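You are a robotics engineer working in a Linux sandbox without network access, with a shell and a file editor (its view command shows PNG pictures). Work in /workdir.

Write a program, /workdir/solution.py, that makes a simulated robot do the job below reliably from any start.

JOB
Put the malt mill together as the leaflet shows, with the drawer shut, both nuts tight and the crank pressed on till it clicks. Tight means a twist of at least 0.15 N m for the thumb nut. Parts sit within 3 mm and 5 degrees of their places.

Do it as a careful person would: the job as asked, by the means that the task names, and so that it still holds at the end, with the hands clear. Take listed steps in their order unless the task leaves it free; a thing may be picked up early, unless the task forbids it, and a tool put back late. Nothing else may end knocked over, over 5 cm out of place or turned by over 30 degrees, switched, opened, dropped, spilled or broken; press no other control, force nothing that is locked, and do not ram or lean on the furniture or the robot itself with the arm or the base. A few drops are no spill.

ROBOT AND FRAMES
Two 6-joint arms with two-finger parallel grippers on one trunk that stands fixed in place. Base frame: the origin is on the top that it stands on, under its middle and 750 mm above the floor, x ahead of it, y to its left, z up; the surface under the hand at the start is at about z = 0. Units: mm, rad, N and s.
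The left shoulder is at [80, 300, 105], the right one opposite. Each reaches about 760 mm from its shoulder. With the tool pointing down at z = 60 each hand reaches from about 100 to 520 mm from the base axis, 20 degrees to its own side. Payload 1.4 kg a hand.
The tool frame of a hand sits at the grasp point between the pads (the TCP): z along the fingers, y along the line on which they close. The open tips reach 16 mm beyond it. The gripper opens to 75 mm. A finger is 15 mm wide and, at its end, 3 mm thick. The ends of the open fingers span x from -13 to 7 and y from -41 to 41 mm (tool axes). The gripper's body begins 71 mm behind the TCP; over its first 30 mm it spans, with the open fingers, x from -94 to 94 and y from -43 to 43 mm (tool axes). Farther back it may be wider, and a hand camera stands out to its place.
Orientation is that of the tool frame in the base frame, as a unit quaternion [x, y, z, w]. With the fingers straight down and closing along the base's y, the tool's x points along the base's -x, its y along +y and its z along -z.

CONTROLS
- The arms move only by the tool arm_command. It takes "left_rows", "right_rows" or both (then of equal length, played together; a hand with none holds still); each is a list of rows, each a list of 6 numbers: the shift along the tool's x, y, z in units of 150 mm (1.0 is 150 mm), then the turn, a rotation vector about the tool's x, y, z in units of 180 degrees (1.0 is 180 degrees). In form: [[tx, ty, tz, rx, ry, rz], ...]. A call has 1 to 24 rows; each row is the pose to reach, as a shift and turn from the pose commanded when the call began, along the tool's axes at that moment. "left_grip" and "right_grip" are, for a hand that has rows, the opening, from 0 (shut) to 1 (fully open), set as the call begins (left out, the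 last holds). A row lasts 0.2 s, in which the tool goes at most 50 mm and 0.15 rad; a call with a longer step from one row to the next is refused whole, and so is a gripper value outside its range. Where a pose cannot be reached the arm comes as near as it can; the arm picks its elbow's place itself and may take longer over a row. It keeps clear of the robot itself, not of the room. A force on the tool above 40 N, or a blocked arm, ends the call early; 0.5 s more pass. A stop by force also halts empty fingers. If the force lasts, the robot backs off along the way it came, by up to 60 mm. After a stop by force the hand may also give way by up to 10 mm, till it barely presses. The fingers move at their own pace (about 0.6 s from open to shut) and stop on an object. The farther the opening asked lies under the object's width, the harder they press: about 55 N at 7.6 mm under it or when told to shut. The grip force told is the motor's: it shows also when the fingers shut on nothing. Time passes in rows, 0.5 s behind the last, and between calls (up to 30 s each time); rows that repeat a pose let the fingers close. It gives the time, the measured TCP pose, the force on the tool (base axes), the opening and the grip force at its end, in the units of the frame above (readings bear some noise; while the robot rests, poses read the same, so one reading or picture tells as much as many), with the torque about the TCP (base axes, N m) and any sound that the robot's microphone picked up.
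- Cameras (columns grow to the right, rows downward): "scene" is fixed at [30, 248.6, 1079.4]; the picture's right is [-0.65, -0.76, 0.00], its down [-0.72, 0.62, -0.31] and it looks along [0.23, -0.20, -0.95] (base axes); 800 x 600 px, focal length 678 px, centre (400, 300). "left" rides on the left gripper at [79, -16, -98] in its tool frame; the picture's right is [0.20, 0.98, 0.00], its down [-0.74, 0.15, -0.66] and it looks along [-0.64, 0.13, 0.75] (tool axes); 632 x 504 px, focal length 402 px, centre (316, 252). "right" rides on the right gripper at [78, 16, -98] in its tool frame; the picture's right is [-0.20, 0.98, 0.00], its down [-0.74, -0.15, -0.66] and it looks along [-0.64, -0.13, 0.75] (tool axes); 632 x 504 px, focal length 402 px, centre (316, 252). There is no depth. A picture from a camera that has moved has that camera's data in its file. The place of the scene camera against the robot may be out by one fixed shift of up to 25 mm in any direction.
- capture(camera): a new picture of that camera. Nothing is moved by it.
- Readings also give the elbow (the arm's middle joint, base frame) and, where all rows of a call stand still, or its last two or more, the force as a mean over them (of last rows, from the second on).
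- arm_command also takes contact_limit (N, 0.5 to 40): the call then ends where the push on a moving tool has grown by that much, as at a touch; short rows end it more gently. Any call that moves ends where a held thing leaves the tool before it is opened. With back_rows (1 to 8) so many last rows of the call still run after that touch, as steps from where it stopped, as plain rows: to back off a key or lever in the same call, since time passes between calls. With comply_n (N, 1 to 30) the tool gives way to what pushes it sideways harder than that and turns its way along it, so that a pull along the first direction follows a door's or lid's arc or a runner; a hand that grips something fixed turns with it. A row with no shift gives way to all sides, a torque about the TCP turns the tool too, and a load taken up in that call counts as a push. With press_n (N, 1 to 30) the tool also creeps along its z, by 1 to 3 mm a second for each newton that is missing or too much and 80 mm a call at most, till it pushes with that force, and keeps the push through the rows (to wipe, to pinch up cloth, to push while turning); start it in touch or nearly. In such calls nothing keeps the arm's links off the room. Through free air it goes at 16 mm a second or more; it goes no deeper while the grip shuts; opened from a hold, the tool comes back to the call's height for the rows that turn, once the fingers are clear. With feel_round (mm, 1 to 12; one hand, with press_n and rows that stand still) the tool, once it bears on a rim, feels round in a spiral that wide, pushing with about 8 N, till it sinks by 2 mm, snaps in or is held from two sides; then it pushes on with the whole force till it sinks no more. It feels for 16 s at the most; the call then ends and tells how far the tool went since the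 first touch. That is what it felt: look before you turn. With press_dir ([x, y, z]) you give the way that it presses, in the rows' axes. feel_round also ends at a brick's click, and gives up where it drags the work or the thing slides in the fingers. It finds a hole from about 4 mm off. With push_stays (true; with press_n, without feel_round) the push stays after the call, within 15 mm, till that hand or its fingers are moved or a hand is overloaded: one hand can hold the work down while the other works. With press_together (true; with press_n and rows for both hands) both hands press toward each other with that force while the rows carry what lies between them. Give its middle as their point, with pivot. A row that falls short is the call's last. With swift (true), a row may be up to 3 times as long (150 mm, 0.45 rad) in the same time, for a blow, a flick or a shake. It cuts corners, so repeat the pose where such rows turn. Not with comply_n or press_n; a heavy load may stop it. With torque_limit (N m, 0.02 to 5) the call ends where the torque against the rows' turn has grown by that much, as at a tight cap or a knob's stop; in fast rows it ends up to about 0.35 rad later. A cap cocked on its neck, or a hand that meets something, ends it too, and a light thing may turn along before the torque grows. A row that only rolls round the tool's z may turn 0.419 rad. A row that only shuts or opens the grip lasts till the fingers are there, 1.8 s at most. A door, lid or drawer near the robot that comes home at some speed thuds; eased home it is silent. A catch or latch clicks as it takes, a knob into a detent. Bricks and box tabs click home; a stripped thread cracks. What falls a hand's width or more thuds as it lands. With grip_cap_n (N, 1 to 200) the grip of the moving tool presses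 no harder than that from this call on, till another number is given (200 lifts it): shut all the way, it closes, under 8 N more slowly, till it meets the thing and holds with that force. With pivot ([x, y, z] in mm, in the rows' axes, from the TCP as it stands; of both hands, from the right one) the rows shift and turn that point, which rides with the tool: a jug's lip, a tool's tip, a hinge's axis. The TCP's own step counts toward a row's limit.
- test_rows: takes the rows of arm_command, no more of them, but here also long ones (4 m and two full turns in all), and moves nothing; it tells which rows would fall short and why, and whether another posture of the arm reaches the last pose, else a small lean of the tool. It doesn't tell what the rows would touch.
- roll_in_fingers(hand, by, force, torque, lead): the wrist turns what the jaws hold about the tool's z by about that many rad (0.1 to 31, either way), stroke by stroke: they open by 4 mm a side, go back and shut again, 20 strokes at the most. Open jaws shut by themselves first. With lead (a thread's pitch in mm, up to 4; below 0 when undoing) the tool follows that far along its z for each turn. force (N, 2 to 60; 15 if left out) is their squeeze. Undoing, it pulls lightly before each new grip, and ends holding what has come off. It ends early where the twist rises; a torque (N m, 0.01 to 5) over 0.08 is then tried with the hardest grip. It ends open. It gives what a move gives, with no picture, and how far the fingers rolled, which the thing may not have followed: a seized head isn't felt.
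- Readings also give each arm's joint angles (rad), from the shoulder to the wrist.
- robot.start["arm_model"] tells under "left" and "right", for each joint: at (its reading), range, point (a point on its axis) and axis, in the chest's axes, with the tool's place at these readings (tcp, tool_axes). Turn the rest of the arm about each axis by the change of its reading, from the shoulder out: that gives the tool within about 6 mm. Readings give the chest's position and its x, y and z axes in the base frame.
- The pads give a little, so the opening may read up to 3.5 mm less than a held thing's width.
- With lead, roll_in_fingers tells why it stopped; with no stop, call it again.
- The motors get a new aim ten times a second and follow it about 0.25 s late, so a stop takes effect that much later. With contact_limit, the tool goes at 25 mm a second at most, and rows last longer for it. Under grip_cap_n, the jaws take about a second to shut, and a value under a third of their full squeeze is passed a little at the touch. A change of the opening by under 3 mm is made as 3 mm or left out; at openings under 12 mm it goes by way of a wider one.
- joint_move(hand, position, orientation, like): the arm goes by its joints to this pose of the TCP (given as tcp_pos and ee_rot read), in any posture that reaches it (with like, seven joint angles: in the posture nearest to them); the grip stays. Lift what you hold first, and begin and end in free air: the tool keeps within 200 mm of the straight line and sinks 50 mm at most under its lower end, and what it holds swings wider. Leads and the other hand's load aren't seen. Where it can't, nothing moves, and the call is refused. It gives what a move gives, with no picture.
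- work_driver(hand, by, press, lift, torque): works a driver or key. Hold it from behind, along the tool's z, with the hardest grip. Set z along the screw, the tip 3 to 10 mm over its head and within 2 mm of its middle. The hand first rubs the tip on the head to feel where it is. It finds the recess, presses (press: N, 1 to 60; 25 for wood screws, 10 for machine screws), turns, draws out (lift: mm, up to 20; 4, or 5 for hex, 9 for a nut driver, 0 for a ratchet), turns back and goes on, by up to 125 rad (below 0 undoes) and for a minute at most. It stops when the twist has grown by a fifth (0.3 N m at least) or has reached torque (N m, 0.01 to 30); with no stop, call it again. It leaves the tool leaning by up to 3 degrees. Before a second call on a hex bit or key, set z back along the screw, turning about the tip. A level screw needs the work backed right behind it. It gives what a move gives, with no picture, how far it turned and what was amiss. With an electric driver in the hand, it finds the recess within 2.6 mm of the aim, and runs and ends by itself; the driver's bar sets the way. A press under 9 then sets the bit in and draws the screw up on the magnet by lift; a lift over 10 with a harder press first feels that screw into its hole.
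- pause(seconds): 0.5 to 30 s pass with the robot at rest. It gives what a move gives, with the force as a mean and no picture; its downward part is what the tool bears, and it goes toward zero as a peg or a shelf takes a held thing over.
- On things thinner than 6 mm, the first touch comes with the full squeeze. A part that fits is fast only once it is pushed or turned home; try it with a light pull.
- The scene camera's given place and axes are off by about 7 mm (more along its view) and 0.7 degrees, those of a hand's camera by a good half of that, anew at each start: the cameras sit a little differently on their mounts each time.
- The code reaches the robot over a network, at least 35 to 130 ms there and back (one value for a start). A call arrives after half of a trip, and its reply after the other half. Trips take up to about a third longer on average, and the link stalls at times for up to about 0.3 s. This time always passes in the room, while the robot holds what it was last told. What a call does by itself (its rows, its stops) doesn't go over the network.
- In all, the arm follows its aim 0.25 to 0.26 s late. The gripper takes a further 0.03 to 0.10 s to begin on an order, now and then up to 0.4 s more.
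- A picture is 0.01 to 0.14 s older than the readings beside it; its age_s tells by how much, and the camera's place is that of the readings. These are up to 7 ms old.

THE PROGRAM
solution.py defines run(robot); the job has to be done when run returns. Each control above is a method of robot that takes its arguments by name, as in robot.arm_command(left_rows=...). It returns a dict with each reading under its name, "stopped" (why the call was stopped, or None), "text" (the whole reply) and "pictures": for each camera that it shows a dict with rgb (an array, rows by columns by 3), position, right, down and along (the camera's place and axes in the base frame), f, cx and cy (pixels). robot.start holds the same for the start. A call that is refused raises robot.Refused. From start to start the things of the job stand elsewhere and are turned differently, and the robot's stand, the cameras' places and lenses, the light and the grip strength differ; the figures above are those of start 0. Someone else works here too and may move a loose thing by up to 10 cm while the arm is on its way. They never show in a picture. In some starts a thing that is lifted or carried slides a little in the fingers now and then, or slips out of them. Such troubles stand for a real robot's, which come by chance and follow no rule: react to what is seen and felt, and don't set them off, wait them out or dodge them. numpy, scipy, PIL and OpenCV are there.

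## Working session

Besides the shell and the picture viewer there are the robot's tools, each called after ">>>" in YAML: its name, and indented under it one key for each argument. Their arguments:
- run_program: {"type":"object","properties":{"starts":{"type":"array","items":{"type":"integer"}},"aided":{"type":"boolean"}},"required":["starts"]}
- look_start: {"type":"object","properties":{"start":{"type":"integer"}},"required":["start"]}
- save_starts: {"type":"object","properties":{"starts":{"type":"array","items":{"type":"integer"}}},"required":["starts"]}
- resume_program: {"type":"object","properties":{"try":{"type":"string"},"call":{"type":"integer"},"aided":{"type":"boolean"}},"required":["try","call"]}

Start 0 reads:
t: 0.0
left_tcp_pos: [398.0, 298.1, 134.2]
left_ee_rot: [-0.003, 1.0, -0.003, 0.0]
left_contact_force: [0.3, 0.1, 0.4]
left_ft_torque: [-0.02, 0.03, 0.02]
left_gripper_width: 75.1
left_grasp_force: 0.1
left_joint angles: [0.002, 0.436, 0.0, 1.255, 1.45, 1.566, 0.007]
left_elbow: [190.9, 300.0, 343.9]
right_tcp_pos: [397.0, -297.4, 132.1]
right_ee_rot: [0.004, 1.0, 0.003, -0.001]
right_contact_force: [-0.5, 1.0, -0.9]
right_ft_torque: [0.02, 0.02, 0.0]
right_gripper_width: 75.1
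right_grasp_force: 0.1
right_joint angles: [0.003, 0.433, 0.0, 1.269, 1.442, 1.566, 0.012]
right_elbow: [191.0, -299.1, 344.9]
chest position: [-0.2, -0.1, 105.0]
chest axes: [[1.0, 0.0, 0.0], [0.0, 1.0, 0.0], [0.0, 0.0, 1.0]]
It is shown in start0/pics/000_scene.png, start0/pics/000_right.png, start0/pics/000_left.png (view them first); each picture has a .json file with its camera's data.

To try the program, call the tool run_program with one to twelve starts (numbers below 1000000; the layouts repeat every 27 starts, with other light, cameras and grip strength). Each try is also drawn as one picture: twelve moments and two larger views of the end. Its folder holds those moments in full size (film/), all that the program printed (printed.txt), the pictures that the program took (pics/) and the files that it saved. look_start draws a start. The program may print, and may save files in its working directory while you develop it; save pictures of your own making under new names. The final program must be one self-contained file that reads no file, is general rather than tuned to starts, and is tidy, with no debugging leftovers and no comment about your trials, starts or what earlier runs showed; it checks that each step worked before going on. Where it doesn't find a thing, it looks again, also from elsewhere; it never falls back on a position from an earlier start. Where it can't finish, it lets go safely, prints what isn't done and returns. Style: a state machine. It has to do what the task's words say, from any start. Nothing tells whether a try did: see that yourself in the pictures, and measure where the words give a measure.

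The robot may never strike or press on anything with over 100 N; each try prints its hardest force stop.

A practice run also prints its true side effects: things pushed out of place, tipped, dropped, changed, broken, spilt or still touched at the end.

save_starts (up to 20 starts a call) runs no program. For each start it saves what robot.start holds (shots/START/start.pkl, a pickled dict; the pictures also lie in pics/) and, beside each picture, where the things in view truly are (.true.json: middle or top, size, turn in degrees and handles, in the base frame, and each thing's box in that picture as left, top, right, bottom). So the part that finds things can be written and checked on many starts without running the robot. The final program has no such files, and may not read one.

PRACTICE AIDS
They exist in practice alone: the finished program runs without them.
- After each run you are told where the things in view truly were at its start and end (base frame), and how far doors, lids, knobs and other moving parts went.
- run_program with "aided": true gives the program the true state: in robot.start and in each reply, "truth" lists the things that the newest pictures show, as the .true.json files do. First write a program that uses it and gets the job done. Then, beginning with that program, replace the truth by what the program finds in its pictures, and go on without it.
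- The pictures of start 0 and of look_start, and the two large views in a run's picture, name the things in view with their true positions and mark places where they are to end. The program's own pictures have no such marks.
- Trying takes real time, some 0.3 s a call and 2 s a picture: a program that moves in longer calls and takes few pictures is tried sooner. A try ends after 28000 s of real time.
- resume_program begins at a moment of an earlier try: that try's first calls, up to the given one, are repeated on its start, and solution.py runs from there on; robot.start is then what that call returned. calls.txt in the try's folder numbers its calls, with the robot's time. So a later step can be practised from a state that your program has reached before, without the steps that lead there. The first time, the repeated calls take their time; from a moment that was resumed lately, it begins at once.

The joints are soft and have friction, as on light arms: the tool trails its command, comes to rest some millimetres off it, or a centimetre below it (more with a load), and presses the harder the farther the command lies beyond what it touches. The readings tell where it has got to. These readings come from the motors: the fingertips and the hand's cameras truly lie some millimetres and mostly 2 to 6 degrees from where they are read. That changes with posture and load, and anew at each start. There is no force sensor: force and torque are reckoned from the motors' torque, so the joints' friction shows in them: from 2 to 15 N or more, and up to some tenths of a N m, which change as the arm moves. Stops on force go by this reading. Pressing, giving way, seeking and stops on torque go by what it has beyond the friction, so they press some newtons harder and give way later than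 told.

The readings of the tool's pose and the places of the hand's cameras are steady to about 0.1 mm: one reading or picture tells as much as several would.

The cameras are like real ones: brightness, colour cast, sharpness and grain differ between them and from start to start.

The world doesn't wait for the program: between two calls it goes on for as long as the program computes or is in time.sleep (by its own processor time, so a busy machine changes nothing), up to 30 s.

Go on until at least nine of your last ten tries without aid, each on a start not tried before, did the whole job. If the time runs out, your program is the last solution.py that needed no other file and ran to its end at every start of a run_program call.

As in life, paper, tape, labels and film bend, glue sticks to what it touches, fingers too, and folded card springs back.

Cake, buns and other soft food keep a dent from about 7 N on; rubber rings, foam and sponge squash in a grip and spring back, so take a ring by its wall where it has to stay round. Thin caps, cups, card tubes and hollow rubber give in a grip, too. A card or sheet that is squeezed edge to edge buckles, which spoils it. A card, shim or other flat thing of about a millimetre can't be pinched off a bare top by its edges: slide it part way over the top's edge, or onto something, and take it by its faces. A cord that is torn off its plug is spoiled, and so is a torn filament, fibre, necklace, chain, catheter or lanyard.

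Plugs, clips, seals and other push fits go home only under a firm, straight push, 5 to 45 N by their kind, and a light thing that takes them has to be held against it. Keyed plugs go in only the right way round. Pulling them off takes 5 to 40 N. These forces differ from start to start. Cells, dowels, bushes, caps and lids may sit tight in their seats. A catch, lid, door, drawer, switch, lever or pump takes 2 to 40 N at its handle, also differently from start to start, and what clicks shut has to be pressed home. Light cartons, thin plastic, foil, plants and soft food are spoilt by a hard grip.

```bash
cd /workdir; ls -laR . | head -50; cat start0/pics/*.json; nproc; free -g; python3 -V
```

```text
.:
total 16
drwxr-xr-x  4 agent agent 4096 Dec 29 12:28 .
drwxr-xr-x 22 root  root  4096 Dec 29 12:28 ..
drwxr-xr-x  2 agent agent 4096 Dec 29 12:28 pics
drwxr-xr-x  3 agent agent 4096 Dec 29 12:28 start0

./pics:
total 8
drwxr-xr-x 2 agent agent 4096 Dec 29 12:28 .
drwxr-xr-x 4 agent agent 4096 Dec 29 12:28 ..

./start0:
total 12
drwxr-xr-x 3 agent agent 4096 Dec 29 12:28 .
drwxr-xr-x 4 agent agent 4096 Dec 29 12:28 ..
drwxr-xr-x 2 agent agent 4096 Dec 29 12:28 pics

./start0/pics:
total 1688
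drwxr-xr-x 2 agent agent   4096 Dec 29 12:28 .
drwxr-xr-x 3 agent agent   4096 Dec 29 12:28 ..
-rw-r--r-- 1 agent agent    194 Jan  1  1970 000_left.json
-rw-r--r-- 1 agent agent 411204 Jan  1  1970 000_left.png
-rw-r--r-- 1 agent agent    194 Jan  1  1970 000_right.json
-rw-r--r-- 1 agent agent 398865 Jan  1  1970 000_right.png
-rw-r--r-- 1 agent agent    194 Jan  1  1970 000_scene.json
-rw-r--r-- 1 agent agent 891304 Jan  1  1970 000_scene.png
{"position": [319.4, 281.8, 232.2], "right": [-0.208, 0.9781, -0.0053], "down": [0.7375, 0.1604, 0.656], "along": [0.6425, 0.1325, -0.7548], "f": 401.5, "cx": 316.0, "cy": 252.0, "age_s": 0.107}{"position": [319.3, -281.4, 230.7], "right": [0.2111, 0.9775, 0.003], "down": [0.739, -0.1615, 0.654], "along": [0.6398, -0.1358, -0.7565], "f": 401.5, "cx": 316.0, "cy": 252.0, "age_s": 0.108}{"position": [30.0, 248.6, 1079.4], "right": [-0.651, -0.759, 0.0], "down": [-0.7218, 0.6191, -0.3094], "along": [0.2349, -0.2014, -0.9509], "f": 677.6, "cx": 400.0, "cy": 300.0, "age_s": 0.116}2
               total        used        free      shared  buff/cache   available
Mem:               3           0           3           0           0           3
Swap:              0           0           0
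Python 3.13.15
```

View /workdir/start0/pics/000_scene.png

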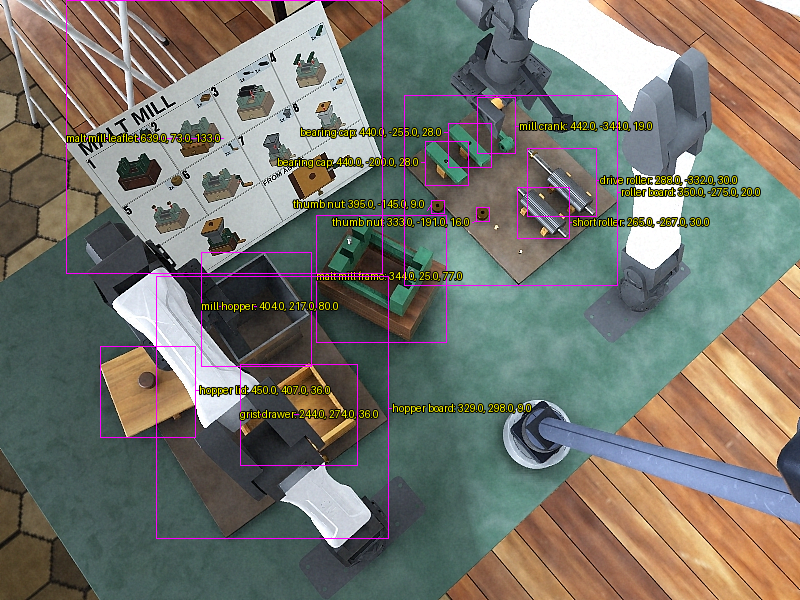

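View /workdir/start0/pics/000_right.png

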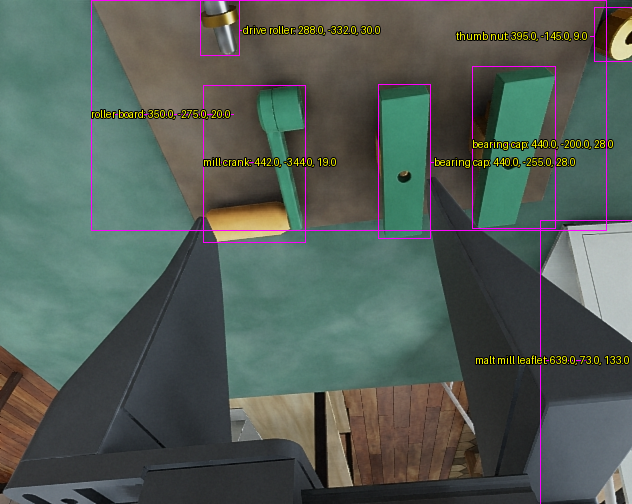

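View /workdir/start0/pics/000_left.png

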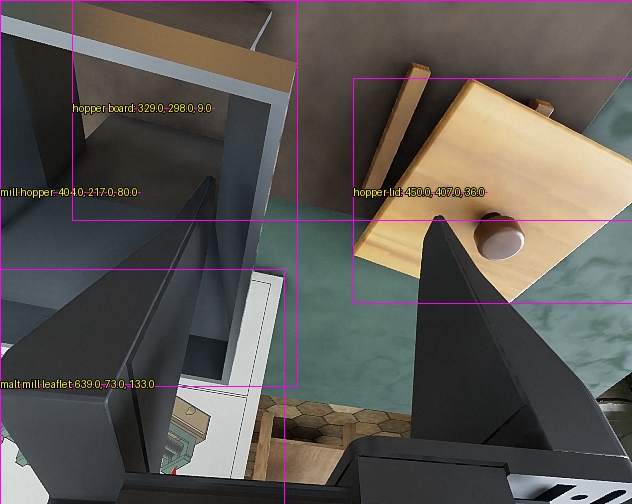

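>>> save_starts:
  starts: [0,1,2,3,4,5,6,7,8,9,10,11,12,13,14,15,16,17,18,19]

```text
shots/0: start.pkl, pics/000_scene.true.json, pics/000_right.true.json, pics/000_left.true.json
shots/1: start.pkl, pics/000_scene.true.json, pics/000_right.true.json, pics/000_left.true.json
shots/2: start.pkl, pics/000_scene.true.json, pics/000_right.true.json, pics/000_left.true.json
shots/3: start.pkl, pics/000_scene.true.json, pics/000_right.true.json, pics/000_left.true.json
shots/4: start.pkl, pics/000_scene.true.json, pics/000_right.true.json, pics/000_left.true.json
shots/5: start.pkl, pics/000_scene.true.json, pics/000_right.true.json, pics/000_left.true.json
shots/6: start.pkl, pics/000_scene.true.json, pics/000_right.true.json, pics/000_left.true.json
shots/7: start.pkl, pics/000_scene.true.json, pics/000_right.true.json, pics/000_left.true.json
shots/8: start.pkl, pics/000_scene.true.json, pics/000_right.true.json, pics/000_left.true.json
shots/9: start.pkl, pics/000_scene.true.json, pics/000_right.true.json, pics/000_left.true.json
shots/10: start.pkl, pics/000_scene.true.json, pics/000_right.true.json, pics/000_left.true.json
shots/11: start.pkl, pics/000_scene.true.json, pics/000_right.true.json, pics/000_left.true.json
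shots/12: start.pkl, pics/000_scene.true.json, pics/000_right.true.json, pics/000_left.true.json
shots/13: start.pkl, pics/000_scene.true.json, pics/000_right.true.json, pics/000_left.true.json
shots/14: start.pkl, pics/000_scene.true.json, pics/000_right.true.json, pics/000_left.true.json
shots/15: start.pkl, pics/000_scene.true.json, pics/000_right.true.json, pics/000_left.true.json
shots/16: start.pkl, pics/000_scene.true.json, pics/000_right.true.json, pics/000_left.true.json
shots/17: start.pkl, pics/000_scene.true.json, pics/000_right.true.json, pics/000_left.true.json
shots/18: start.pkl, pics/000_scene.true.json, pics/000_right.true.json, pics/000_left.true.json
shots/19: start.pkl, pics/000_scene.true.json, pics/000_right.true.json, pics/000_left.true.json
```

```bash
cd /workdir; ls -R shots | head -30; ls pics | head; python3 -c "
import pickle
d=pickle.load(open('shots/0/start.pkl','rb'))
for k,v in d.items():
    if k=='pictures':
        for c in v: print(c, {a:(b if a!='rgb' else b.shape) for a,b in v[c].items()})
    else: print(k,':',v)
"
```

```text
shots:
0
1
10
11
12
13
14
15
16
17
18
19
2
3
4
5
6
7
8
9

shots/0:
pics
start.pkl

shots/0/pics:
000_left.json
000_left.png
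000_left.true.json
stopped : None
text : t: 0.0
left_tcp_pos: [398.0, 298.1, 134.2]
left_ee_rot: [-0.003, 1.0, -0.003, 0.0]
left_contact_force: [0.3, 0.1, 0.4]
left_ft_torque: [-0.02, 0.03, 0.02]
left_gripper_width: 75.1
left_grasp_force: 0.1
left_joint angles: [0.002, 0.436, 0.0, 1.255, 1.45, 1.566, 0.007]
left_elbow: [190.9, 300.0, 343.9]
right_tcp_pos: [397.0, -297.4, 132.1]
right_ee_rot: [0.004, 1.0, 0.003, -0.001]
right_contact_force: [-0.5, 1.0, -0.9]
right_ft_torque: [0.02, 0.02, 0.0]
right_gripper_width: 75.1
right_grasp_force: 0.1
right_joint angles: [0.003, 0.433, 0.0, 1.269, 1.442, 1.566, 0.012]
right_elbow: [191.0, -299.1, 344.9]
chest position: [-0.2, -0.1, 105.0]
chest axes: [[1.0, 0.0, 0.0], [0.0, 1.0, 0.0], [0.0, 0.0, 1.0]]
t : 0.0
left_tcp_pos : [398.0, 298.1, 134.2]
left_ee_rot : [-0.003, 1.0, -0.003, 0.0]
left_contact_force : [0.3, 0.1, 0.4]
left_ft_torque : [-0.02, 0.03, 0.02]
left_gripper_width : 75.1
left_grasp_force : 0.1
left_joint angles : [0.002, 0.436, 0.0, 1.255, 1.45, 1.566, 0.007]
left_elbow : [190.9, 300.0, 343.9]
right_tcp_pos : [397.0, -297.4, 132.1]
right_ee_rot : [0.004, 1.0, 0.003, -0.001]
right_contact_force : [-0.5, 1.0, -0.9]
right_ft_torque : [0.02, 0.02, 0.0]
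right_gripper_width : 75.1
right_grasp_force : 0.1
right_joint angles : [0.003, 0.433, 0.0, 1.269, 1.442, 1.566, 0.012]
right_elbow : [191.0, -299.1, 344.9]
chest position : [-0.2, -0.1, 105.0]
chest axes : [[1.0, 0.0, 0.0], [0.0, 1.0, 0.0], [0.0, 0.0, 1.0]]
scene {'position': array([  30. ,  248.6, 1079.4]), 'right': array([-0.651, -0.759,  0.   ]), 'down': array([-0.7218,  0.6191, -0.3094]), 'along': array([ 0.2349, -0.2014, -0.9509]), 'f': 677.6, 'cx': 400.0, 'cy': 300.0, 'age_s': 0.116, 'rgb': (600, 800, 3)}
right {'position': array([ 319.3, -281.4,  230.7]), 'right': array([0.2111, 0.9775, 0.003 ]), 'down': array([ 0.739 , -0.1615,  0.654 ]), 'along': array([ 0.6398, -0.1358, -0.7565]), 'f': 401.5, 'cx': 316.0, 'cy': 252.0, 'age_s': 0.108, 'rgb': (504, 632, 3)}
left {'position': array([319.4, 281.8, 232.2]), 'right': array([-0.208 ,  0.9781, -0.0053]), 'down': array([0.7375, 0.1604, 0.656 ]), 'along': array([ 0.6425,  0.1325, -0.7548]), 'f': 401.5, 'cx': 316.0, 'cy': 252.0, 'age_s': 0.107, 'rgb': (504, 632, 3)}
arm_model : {'left': {'at': [0.00209, 0.43598, 0.00017, 1.25419, 1.45089, 1.56608, 0.00733], 'range': [[-2.58309, 3.01942], [-1.53589, 2.05949], [0.0, 0.0], [0.03491, 3.05433], [-1.53589, 1.53589], [0.03491, 3.10669], [-2.05949, 2.05949]], 'point': [[60.0, 300.0, -40.9], [80.0, 299.9, 0.0], [80.0, 299.9, 0.0], [191.5, 299.7, 239.3], [441.9, 299.2, 269.7], [481.4, 299.1, 195.8], [442.0, 299.0, 160.4]], 'axis': [[0.0, 0.0, -1.0], [0.0021, 1.0, 0.0], [0.0, 0.0, 0.0], [0.0021, 1.0, 0.0], [0.0021, 1.0, 0.0], [1.0, -0.0021, 0.0006], [-0.0006, 0.0047, 1.0]], 'slides': [False, False, False, False, False, False, False], 'tcp': [398.0, 298.2, 29.4], 'tool_axes': [[-1.0, -0.0053, -0.0005], [-0.0053, 1.0, -0.0047], [0.0006, -0.0047, -1.0]]}, 'right': {'at': [0.00384, 0.43319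, 0.0, 1.26833, 1.44234, 1.56608, 0.01169], 'range': [[-2.58309, 3.01942], [-1.53589, 2.05949], [0.0, 0.0], [0.03491, 3.05433], [-1.53589, 1.53589], [0.03491, 3.10669], [-2.05949, 2.05949]], 'point': [[60.0, -300.0, -40.9], [80.0, -299.9, 0.0], [80.0, -299.9, 0.0], [190.8, -299.5, 239.6], [441.6, -298.5, 267.2], [480.9, -298.4, 193.1], [441.3, -298.3, 157.9]], 'axis': [[0.0, 0.0, 1.0], [-0.0039, 1.0, 0.0], [0.0, 0.0, 0.0], [-0.0039, 1.0, 0.0], [-0.0039, 1.0, 0.0], [-1.0, -0.0039, 0.0022], [-0.0022, 0.0047, -1.0]], 'slides': [False, False, False, False, False, False, False], 'tcp': [397.0, -297.4, 27.0], 'tool_axes': [[-1.0, 0.0078, 0.0023], [0.0078, 1.0, 0.0046], [-0.0022, 0.0047, -1.0]]}}
```

```bash
cd /workdir; cat shots/0/pics/000_scene.true.json; echo; cat shots/1/pics/000_scene.true.json; python3 -c "
import cv2,numpy as np
ims=[cv2.imread(f'shots/{i}/pics/000_scene.png') for i in range(12)]
for k in range(2):
  cv2.imwrite(f'm{k}.png',np.vstack([np.hstack(ims[6*k+2*r:6*k+2*r+2]) for r in range(3)]))
"
```

```text
{"time_s": 0.0, "things": [{"name": "malt mill frame", "centre": [344.0, 25.0, 77.0], "size": [170.0, 120.0, 154.0], "yaw": 21.0, "tilt": 0, "foot_top_z": [0.0, 154.0], "box": [316, 215, 446, 342]}, {"name": "short roller", "centre": [265.0, -267.0, 30.0], "size": [32.0, 32.0, 118.0], "yaw": -90.0, "tilt": 90, "foot_top_z": [11.0, 48.0], "box": [517, 187, 569, 238]}, {"name": "drive roller", "centre": [288.0, -332.0, 30.0], "size": [32.0, 32.0, 164.0], "yaw": -90.0, "tilt": 90, "foot_top_z": [11.0, 48.0], "box": [527, 148, 596, 216]}, {"name": "bearing cap", "centre": [440.0, -200.0, 28.0], "size": [22.0, 88.0, 32.0], "yaw": -90.0, "tilt": 0, "foot_top_z": [12.0, 44.0], "box": [425, 141, 468, 185]}, {"name": "bearing cap", "centre": [440.0, -255.0, 28.0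], "size": [22.0, 88.0, 32.0], "yaw": -90.0, "tilt": 0, "foot_top_z": [12.0, 44.0], "box": [448, 123, 491, 167]}, {"name": "mill hopper", "centre": [404.0, 217.0, 80.0], "size": [120.0, 120.0, 143.0], "yaw": -94.0, "tilt": 0, "foot_top_z": [8.0, 151.0], "box": [201, 252, 311, 366]}, {"name": "hopper lid", "centre": [450.0, 407.0, 36.0], "size": [126.0, 126.0, 38.0], "yaw": -103.0, "tilt": 0, "foot_top_z": [17.0, 55.0], "box": [100, 346, 195, 437]}, {"name": "grist drawer", "centre": [244.0, 274.0, 36.0], "size": [150.0, 138.0, 55.0], "yaw": -94.0, "tilt": 0, "foot_top_z": [8.0, 63.0], "box": [240, 364, 357, 465]}, {"name": "thumb nut", "centre": [395.0, -145.0, 9.0], "size": [22.0, 21.0, 15.0], "yaw": 5.0, "tilt": 14, "foot_top_z": [-1.0, 19.0], "box": [431, 200, 444, 213]}, {"name": "thumb nut", "centre": [333.0, -191.0, 16.0], "size": [22.0, 21.0, 15.0], "yaw": -26.0, "tilt": 0, "foot_top_z": [8.0, 23.0], "box": [476, 207, 489, 221]}, {"name": "mill crank", "centre": [442.0, -344.0, 19.0], "size": [95.0, 22.0, 78.0], "yaw": 0.0, "tilt": 90, "foot_top_z": [8.0, 30.0], "box": [477, 97, 515, 153]}, {"name": "roller board", "centre": [350.0, -275.0, 20.0], "size": [240.0, 300.0, 40.0], "yaw": -90.0, "tilt": 0, "foot_top_z": [0.0, 40.0], "box": [404, 95, 617, 285]}, {"name": "hopper board", "centre": [329.0, 298.0, 9.0], "size": [300.0, 300.0, 17.0], "yaw": -94.0, "tilt": 0, "foot_top_z": [0.0, 17.0], "box": [156, 276, 388, 538]}, {"name": "malt mill leaflet", "centre": [639.0, 73.0, 133.0], "size": [420.0, 193.0, 265.0], "yaw": -94.0, "tilt": 0, "foot_top_z": [0.0, 265.0], "box": [66, 0, 382, 273]}]}
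{"time_s": 0.0, "things": [{"name": "malt mill frame", "centre": [297.0, 4.0, 77.0], "size": [170.0, 120.0, 154.0], "yaw": 33.0, "tilt": 0, "foot_top_z": [0.0, 154.0], "box": [333, 271, 447, 375]}, {"name": "short roller", "centre": [264.0, -264.0, 30.0], "size": [32.0, 32.0, 118.0], "yaw": -88.0, "tilt": 90, "foot_top_z": [11.0, 48.0], "box": [489, 235, 535, 281]}, {"name": "drive roller", "centre": [289.0, -328.0, 30.0], "size": [32.0, 32.0, 164.0], "yaw": -88.0, "tilt": 90, "foot_top_z": [11.0, 48.0], "box": [498, 201, 560, 261]}, {"name": "bearing cap", "centre": [417.0, -175.0, 27.0], "size": [22.0, 88.0, 32.0], "yaw": 93.0, "tilt": 7, "foot_top_z": [5.0, 48.0], "box": [406, 206, 445, 247]}, {"name": "bearing cap", "centre": [438.0, -246.0, 28.0], "size": [22.0, 88.0, 32.0], "yaw": -88.0, "tilt": 0, "foot_top_z": [12.0, 44.0], "box": [428, 180, 466, 218]}, {"name": "mill hopper", "centre": [436.0, 211.0, 80.0], "size": [120.0, 120.0, 143.0], "yaw": -87.0, "tilt": 0, "foot_top_z": [8.0, 151.0], "box": [187, 267, 291, 365]}, {"name": "hopper lid", "centre": [459.0, 430.0, 32.0], "size": [126.0, 126.0, 38.0], "yaw": 64.0, "tilt": 11, "foot_top_z": [-2.0, 67.0], "box": [106, 365, 183, 446]}, {"name": "grist drawer", "centre": [257.0, 231.0, 36.0], "size": [150.0, 138.0, 55.0], "yaw": 119.0, "tilt": 0, "foot_top_z": [8.0, 63.0], "box": [263, 368, 355, 476]}, {"name": "thumb nut", "centre": [225.0, -391.0, 16.0], "size": [22.0, 21.0, 15.0], "yaw": 46.0, "tilt": 0, "foot_top_z": [8.0, 23.0], "box": [566, 232, 578, 244]}, {"name": "thumb nut", "centre": [267.0, -172.0, 16.0], "size": [22.0, 21.0, 15.0], "yaw": -107.0, "tilt": 0, "foot_top_z": [8.0, 23.0], "box": [468, 281, 480, 293]}, {"name": "mill crank", "centre": [443.0, -335.0, 19.0], "size": [95.0, 22.0, 78.0], "yaw":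 2.0, "tilt": 90, "foot_top_z": [8.0, 30.0], "box": [454, 154, 487, 206]}, {"name": "hopper board", "centre": [353.0, 283.0, 9.0], "size": [300.0, 300.0, 17.0], "yaw": -87.0, "tilt": 0, "foot_top_z": [0.0, 17.0], "box": [163, 293, 367, 526]}, {"name": "roller board", "centre": [349.0, -269.0, 20.0], "size": [240.0, 300.0, 40.0], "yaw": -88.0, "tilt": 0, "foot_top_z": [0.0, 40.0], "box": [389, 154, 579, 323]}, {"name": "malt mill leaflet", "centre": [631.0, -94.0, 133.0], "size": [420.0, 193.0, 265.0], "yaw": -89.0, "tilt": 0, "foot_top_z": [0.0, 265.0], "box": [188, 18, 436, 275]}]}
```

View /workdir/m0.png

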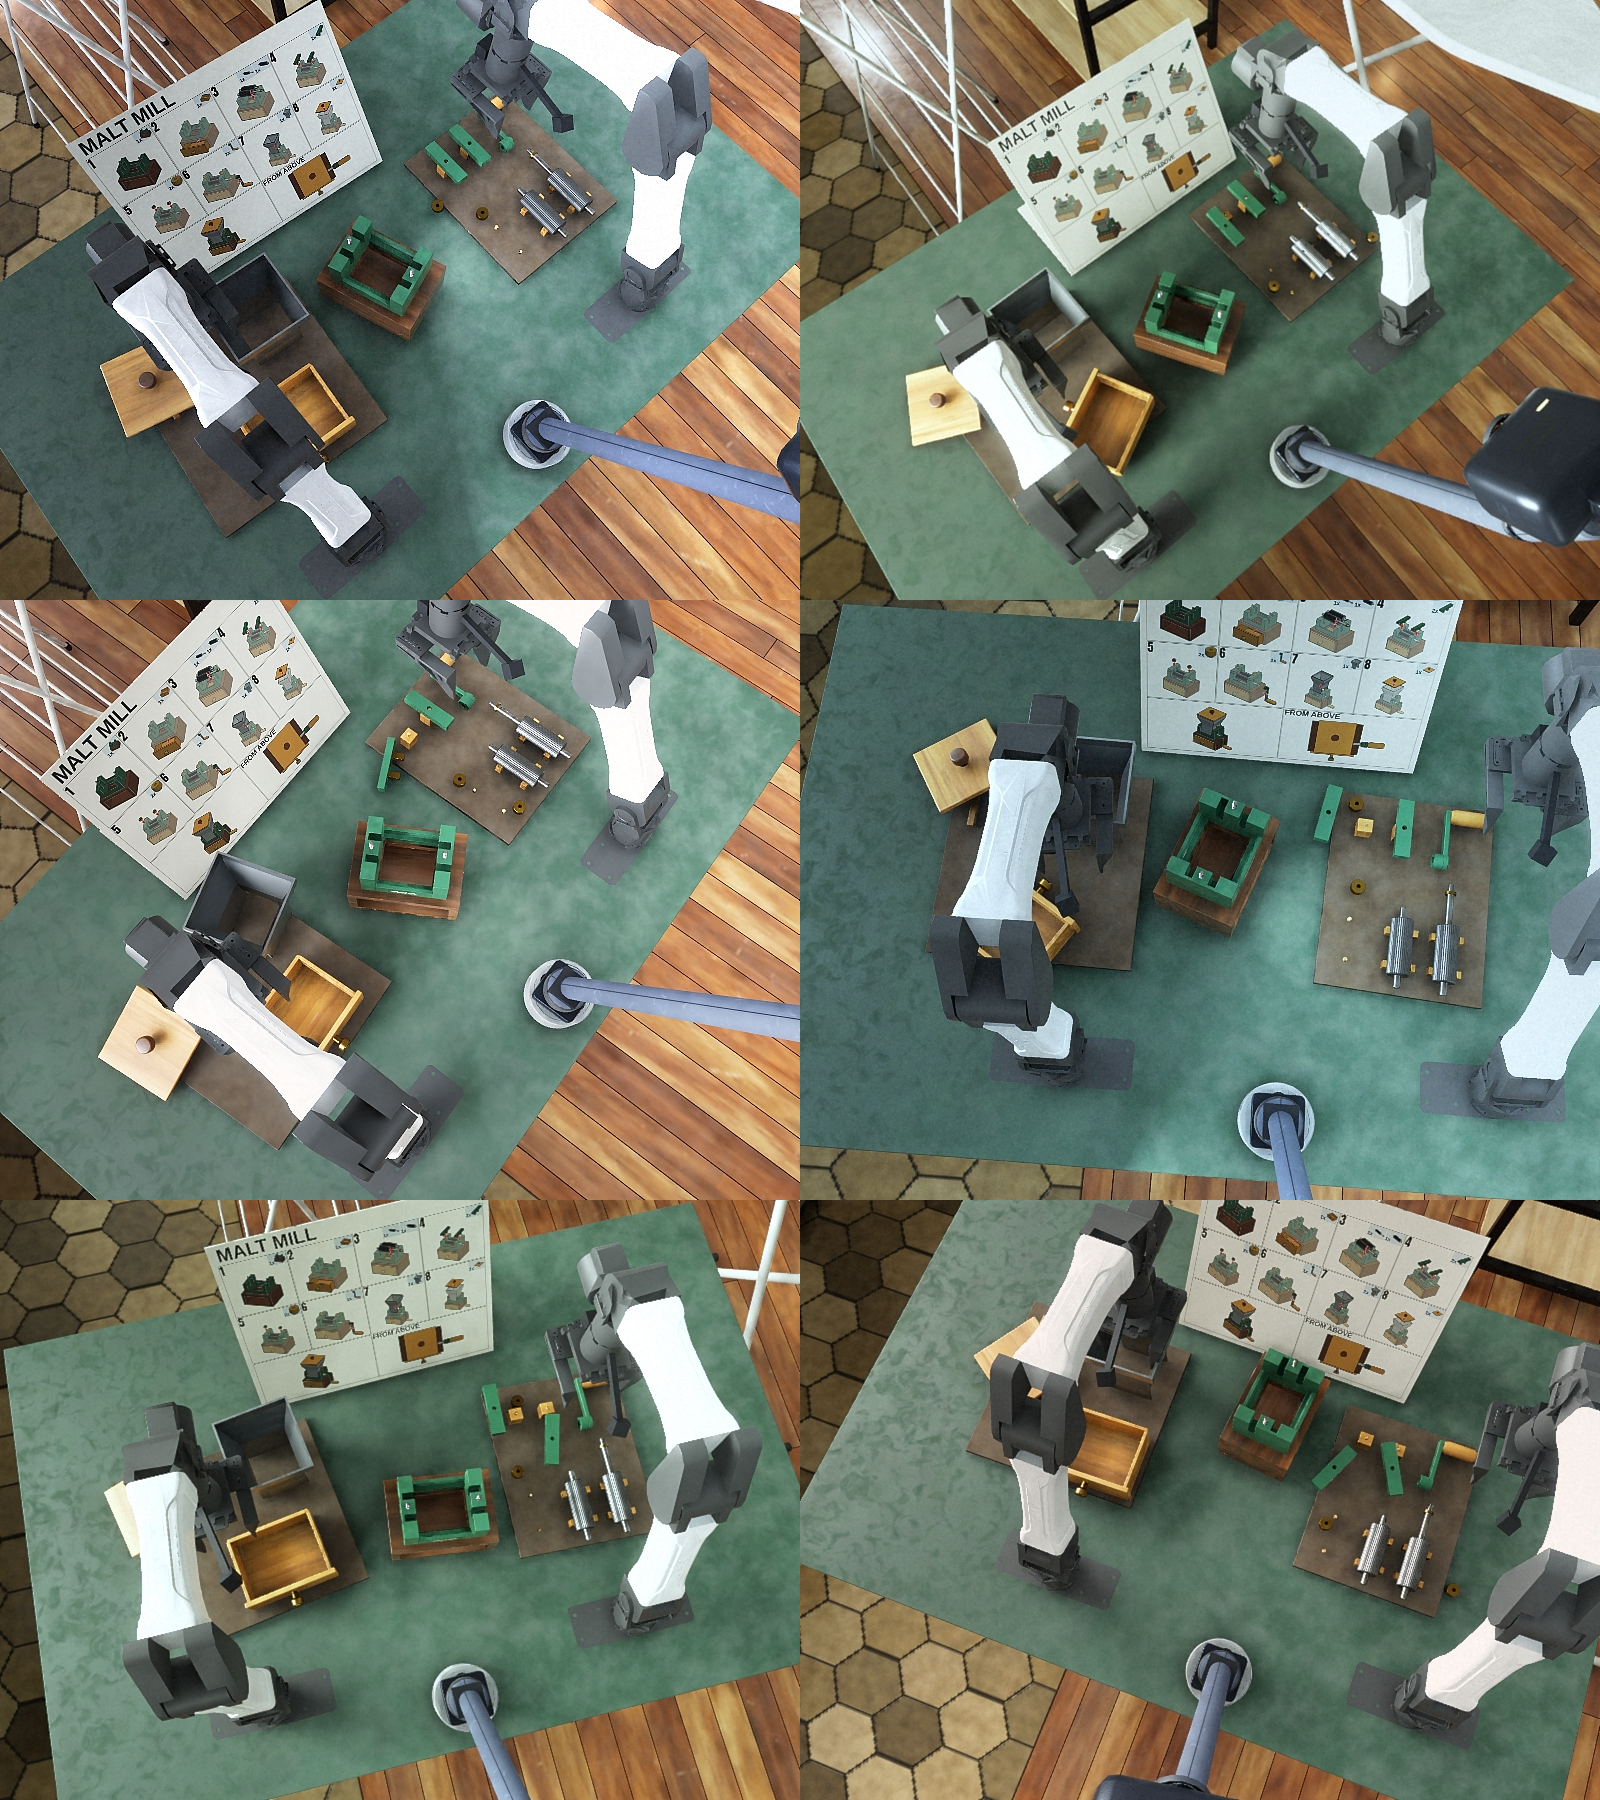

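View /workdir/m1.png

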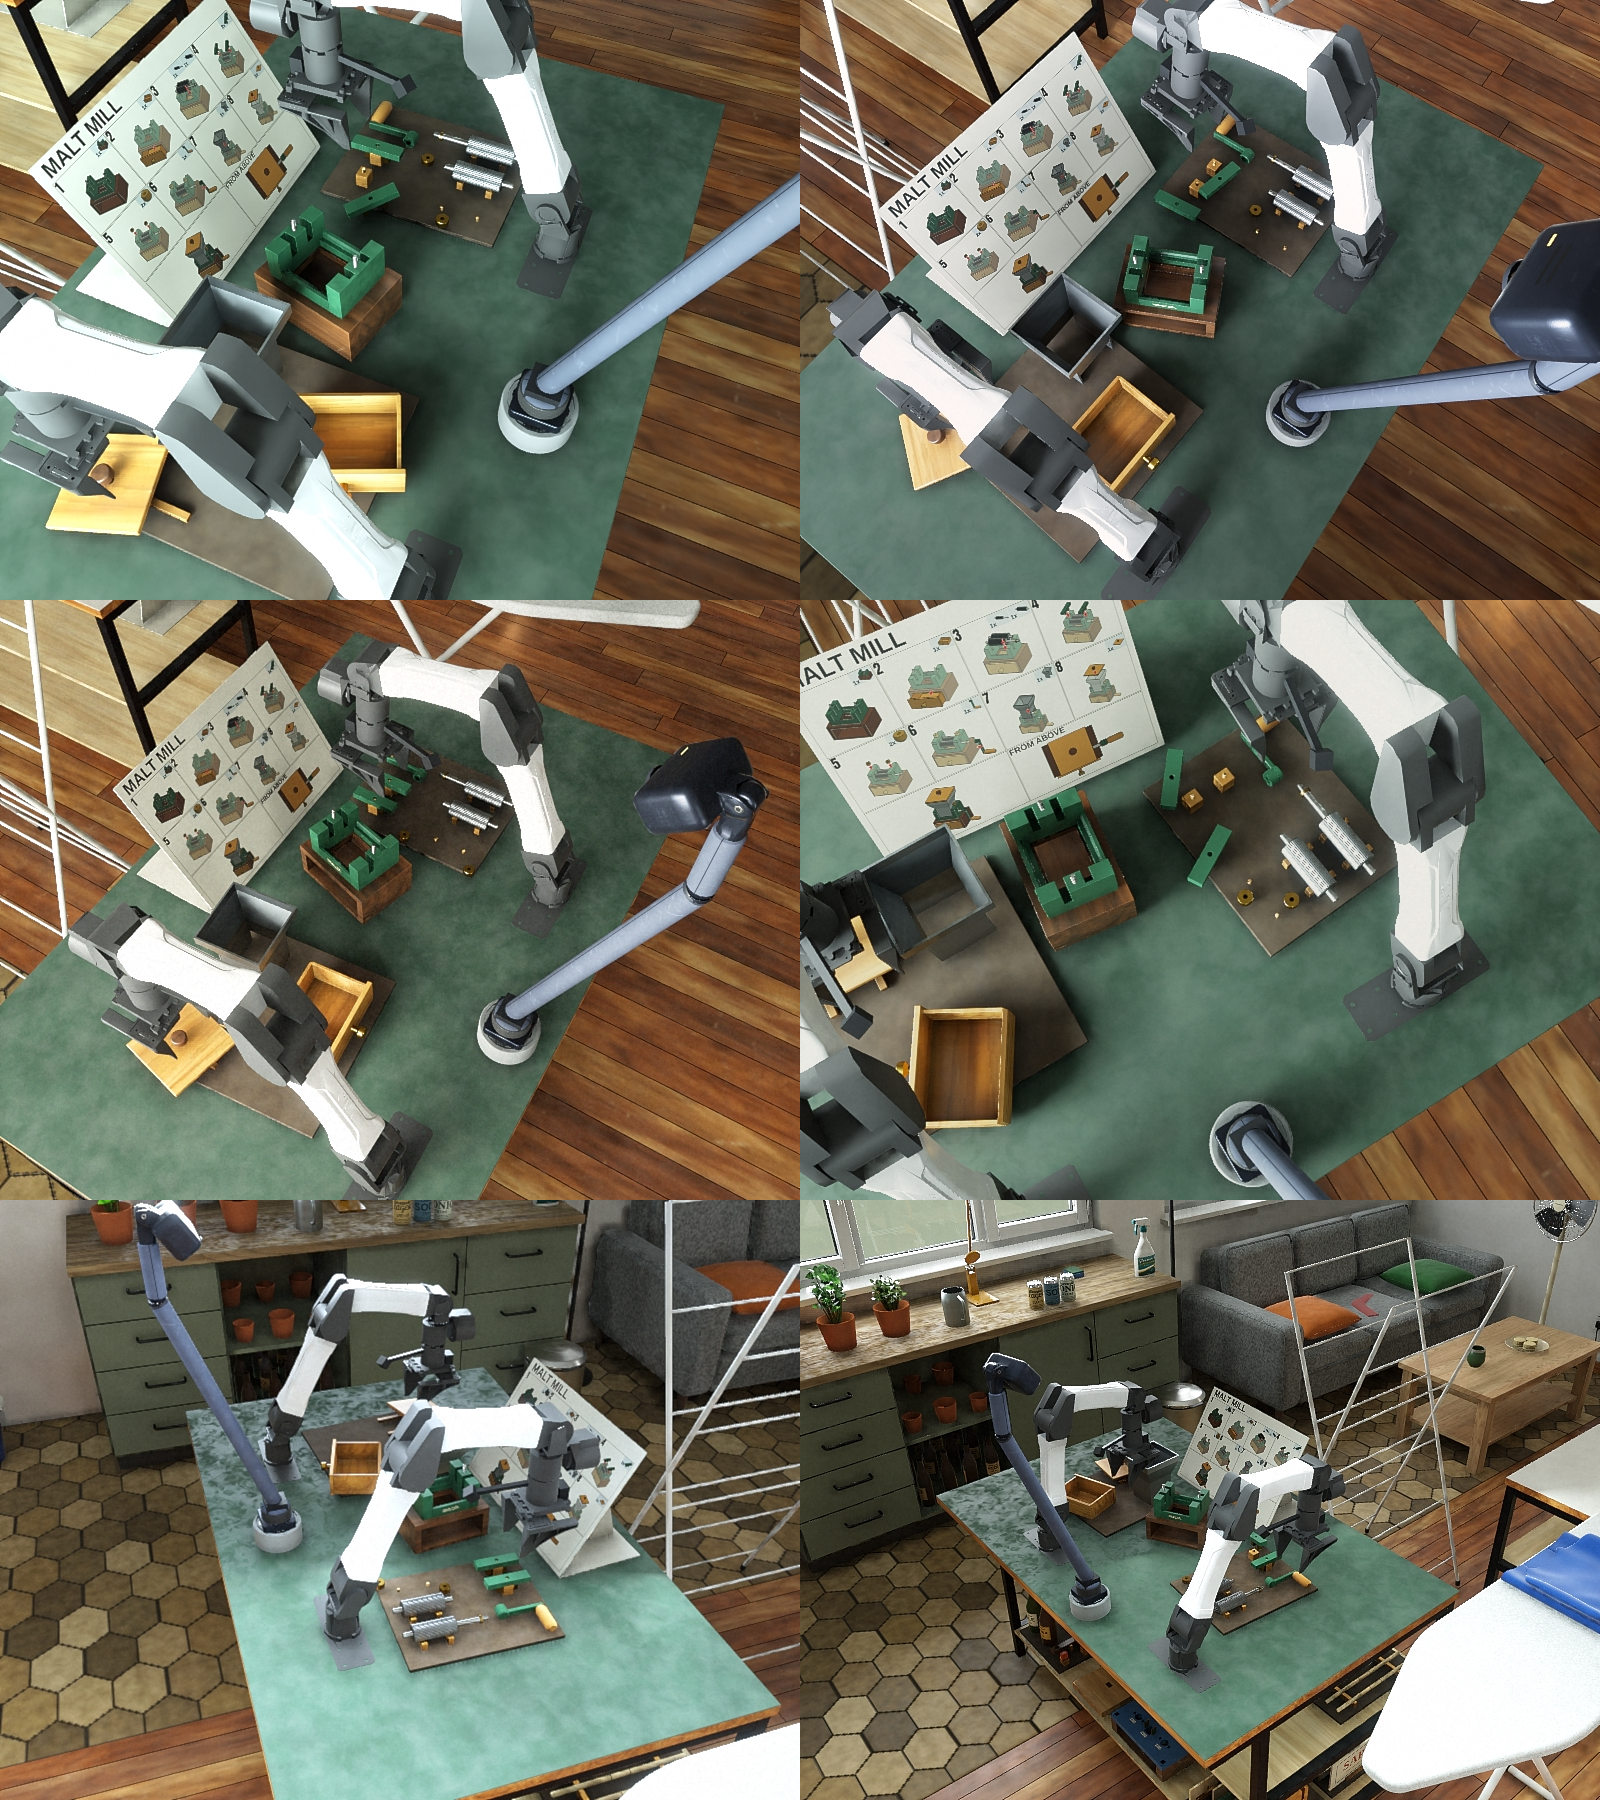

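>>> save_starts:
  starts: [20,21,22,23,24,25,26,27,28,29,30,31,32,33,34,35,36,37,38,39]

```text
shots/20: start.pkl, pics/000_scene.true.json, pics/000_right.true.json, pics/000_left.true.json
shots/21: start.pkl, pics/000_scene.true.json, pics/000_right.true.json, pics/000_left.true.json
shots/22: start.pkl, pics/000_scene.true.json, pics/000_right.true.json, pics/000_left.true.json
shots/23: start.pkl, pics/000_scene.true.json, pics/000_right.true.json, pics/000_left.true.json
shots/24: start.pkl, pics/000_scene.true.json, pics/000_right.true.json, pics/000_left.true.json
shots/25: start.pkl, pics/000_scene.true.json, pics/000_right.true.json, pics/000_left.true.json
shots/26: start.pkl, pics/000_scene.true.json, pics/000_right.true.json, pics/000_left.true.json
shots/27: start.pkl, pics/000_scene.true.json, pics/000_right.true.json, pics/000_left.true.json
shots/28: start.pkl, pics/000_scene.true.json, pics/000_right.true.json, pics/000_left.true.json
shots/29: start.pkl, pics/000_scene.true.json, pics/000_right.true.json, pics/000_left.true.json
shots/30: start.pkl, pics/000_scene.true.json, pics/000_right.true.json, pics/000_left.true.json
shots/31: start.pkl, pics/000_scene.true.json, pics/000_right.true.json, pics/000_left.true.json
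shots/32: start.pkl, pics/000_scene.true.json, pics/000_right.true.json, pics/000_left.true.json
shots/33: start.pkl, pics/000_scene.true.json, pics/000_right.true.json, pics/000_left.true.json
shots/34: start.pkl, pics/000_scene.true.json, pics/000_right.true.json, pics/000_left.true.json
shots/35: start.pkl, pics/000_scene.true.json, pics/000_right.true.json, pics/000_left.true.json
shots/36: start.pkl, pics/000_scene.true.json, pics/000_right.true.json, pics/000_left.true.json
shots/37: start.pkl, pics/000_scene.true.json, pics/000_right.true.json, pics/000_left.true.json
shots/38: start.pkl, pics/000_scene.true.json, pics/000_right.true.json, pics/000_left.true.json
shots/39: start.pkl, pics/000_scene.true.json, pics/000_right.true.json, pics/000_left.true.json
```

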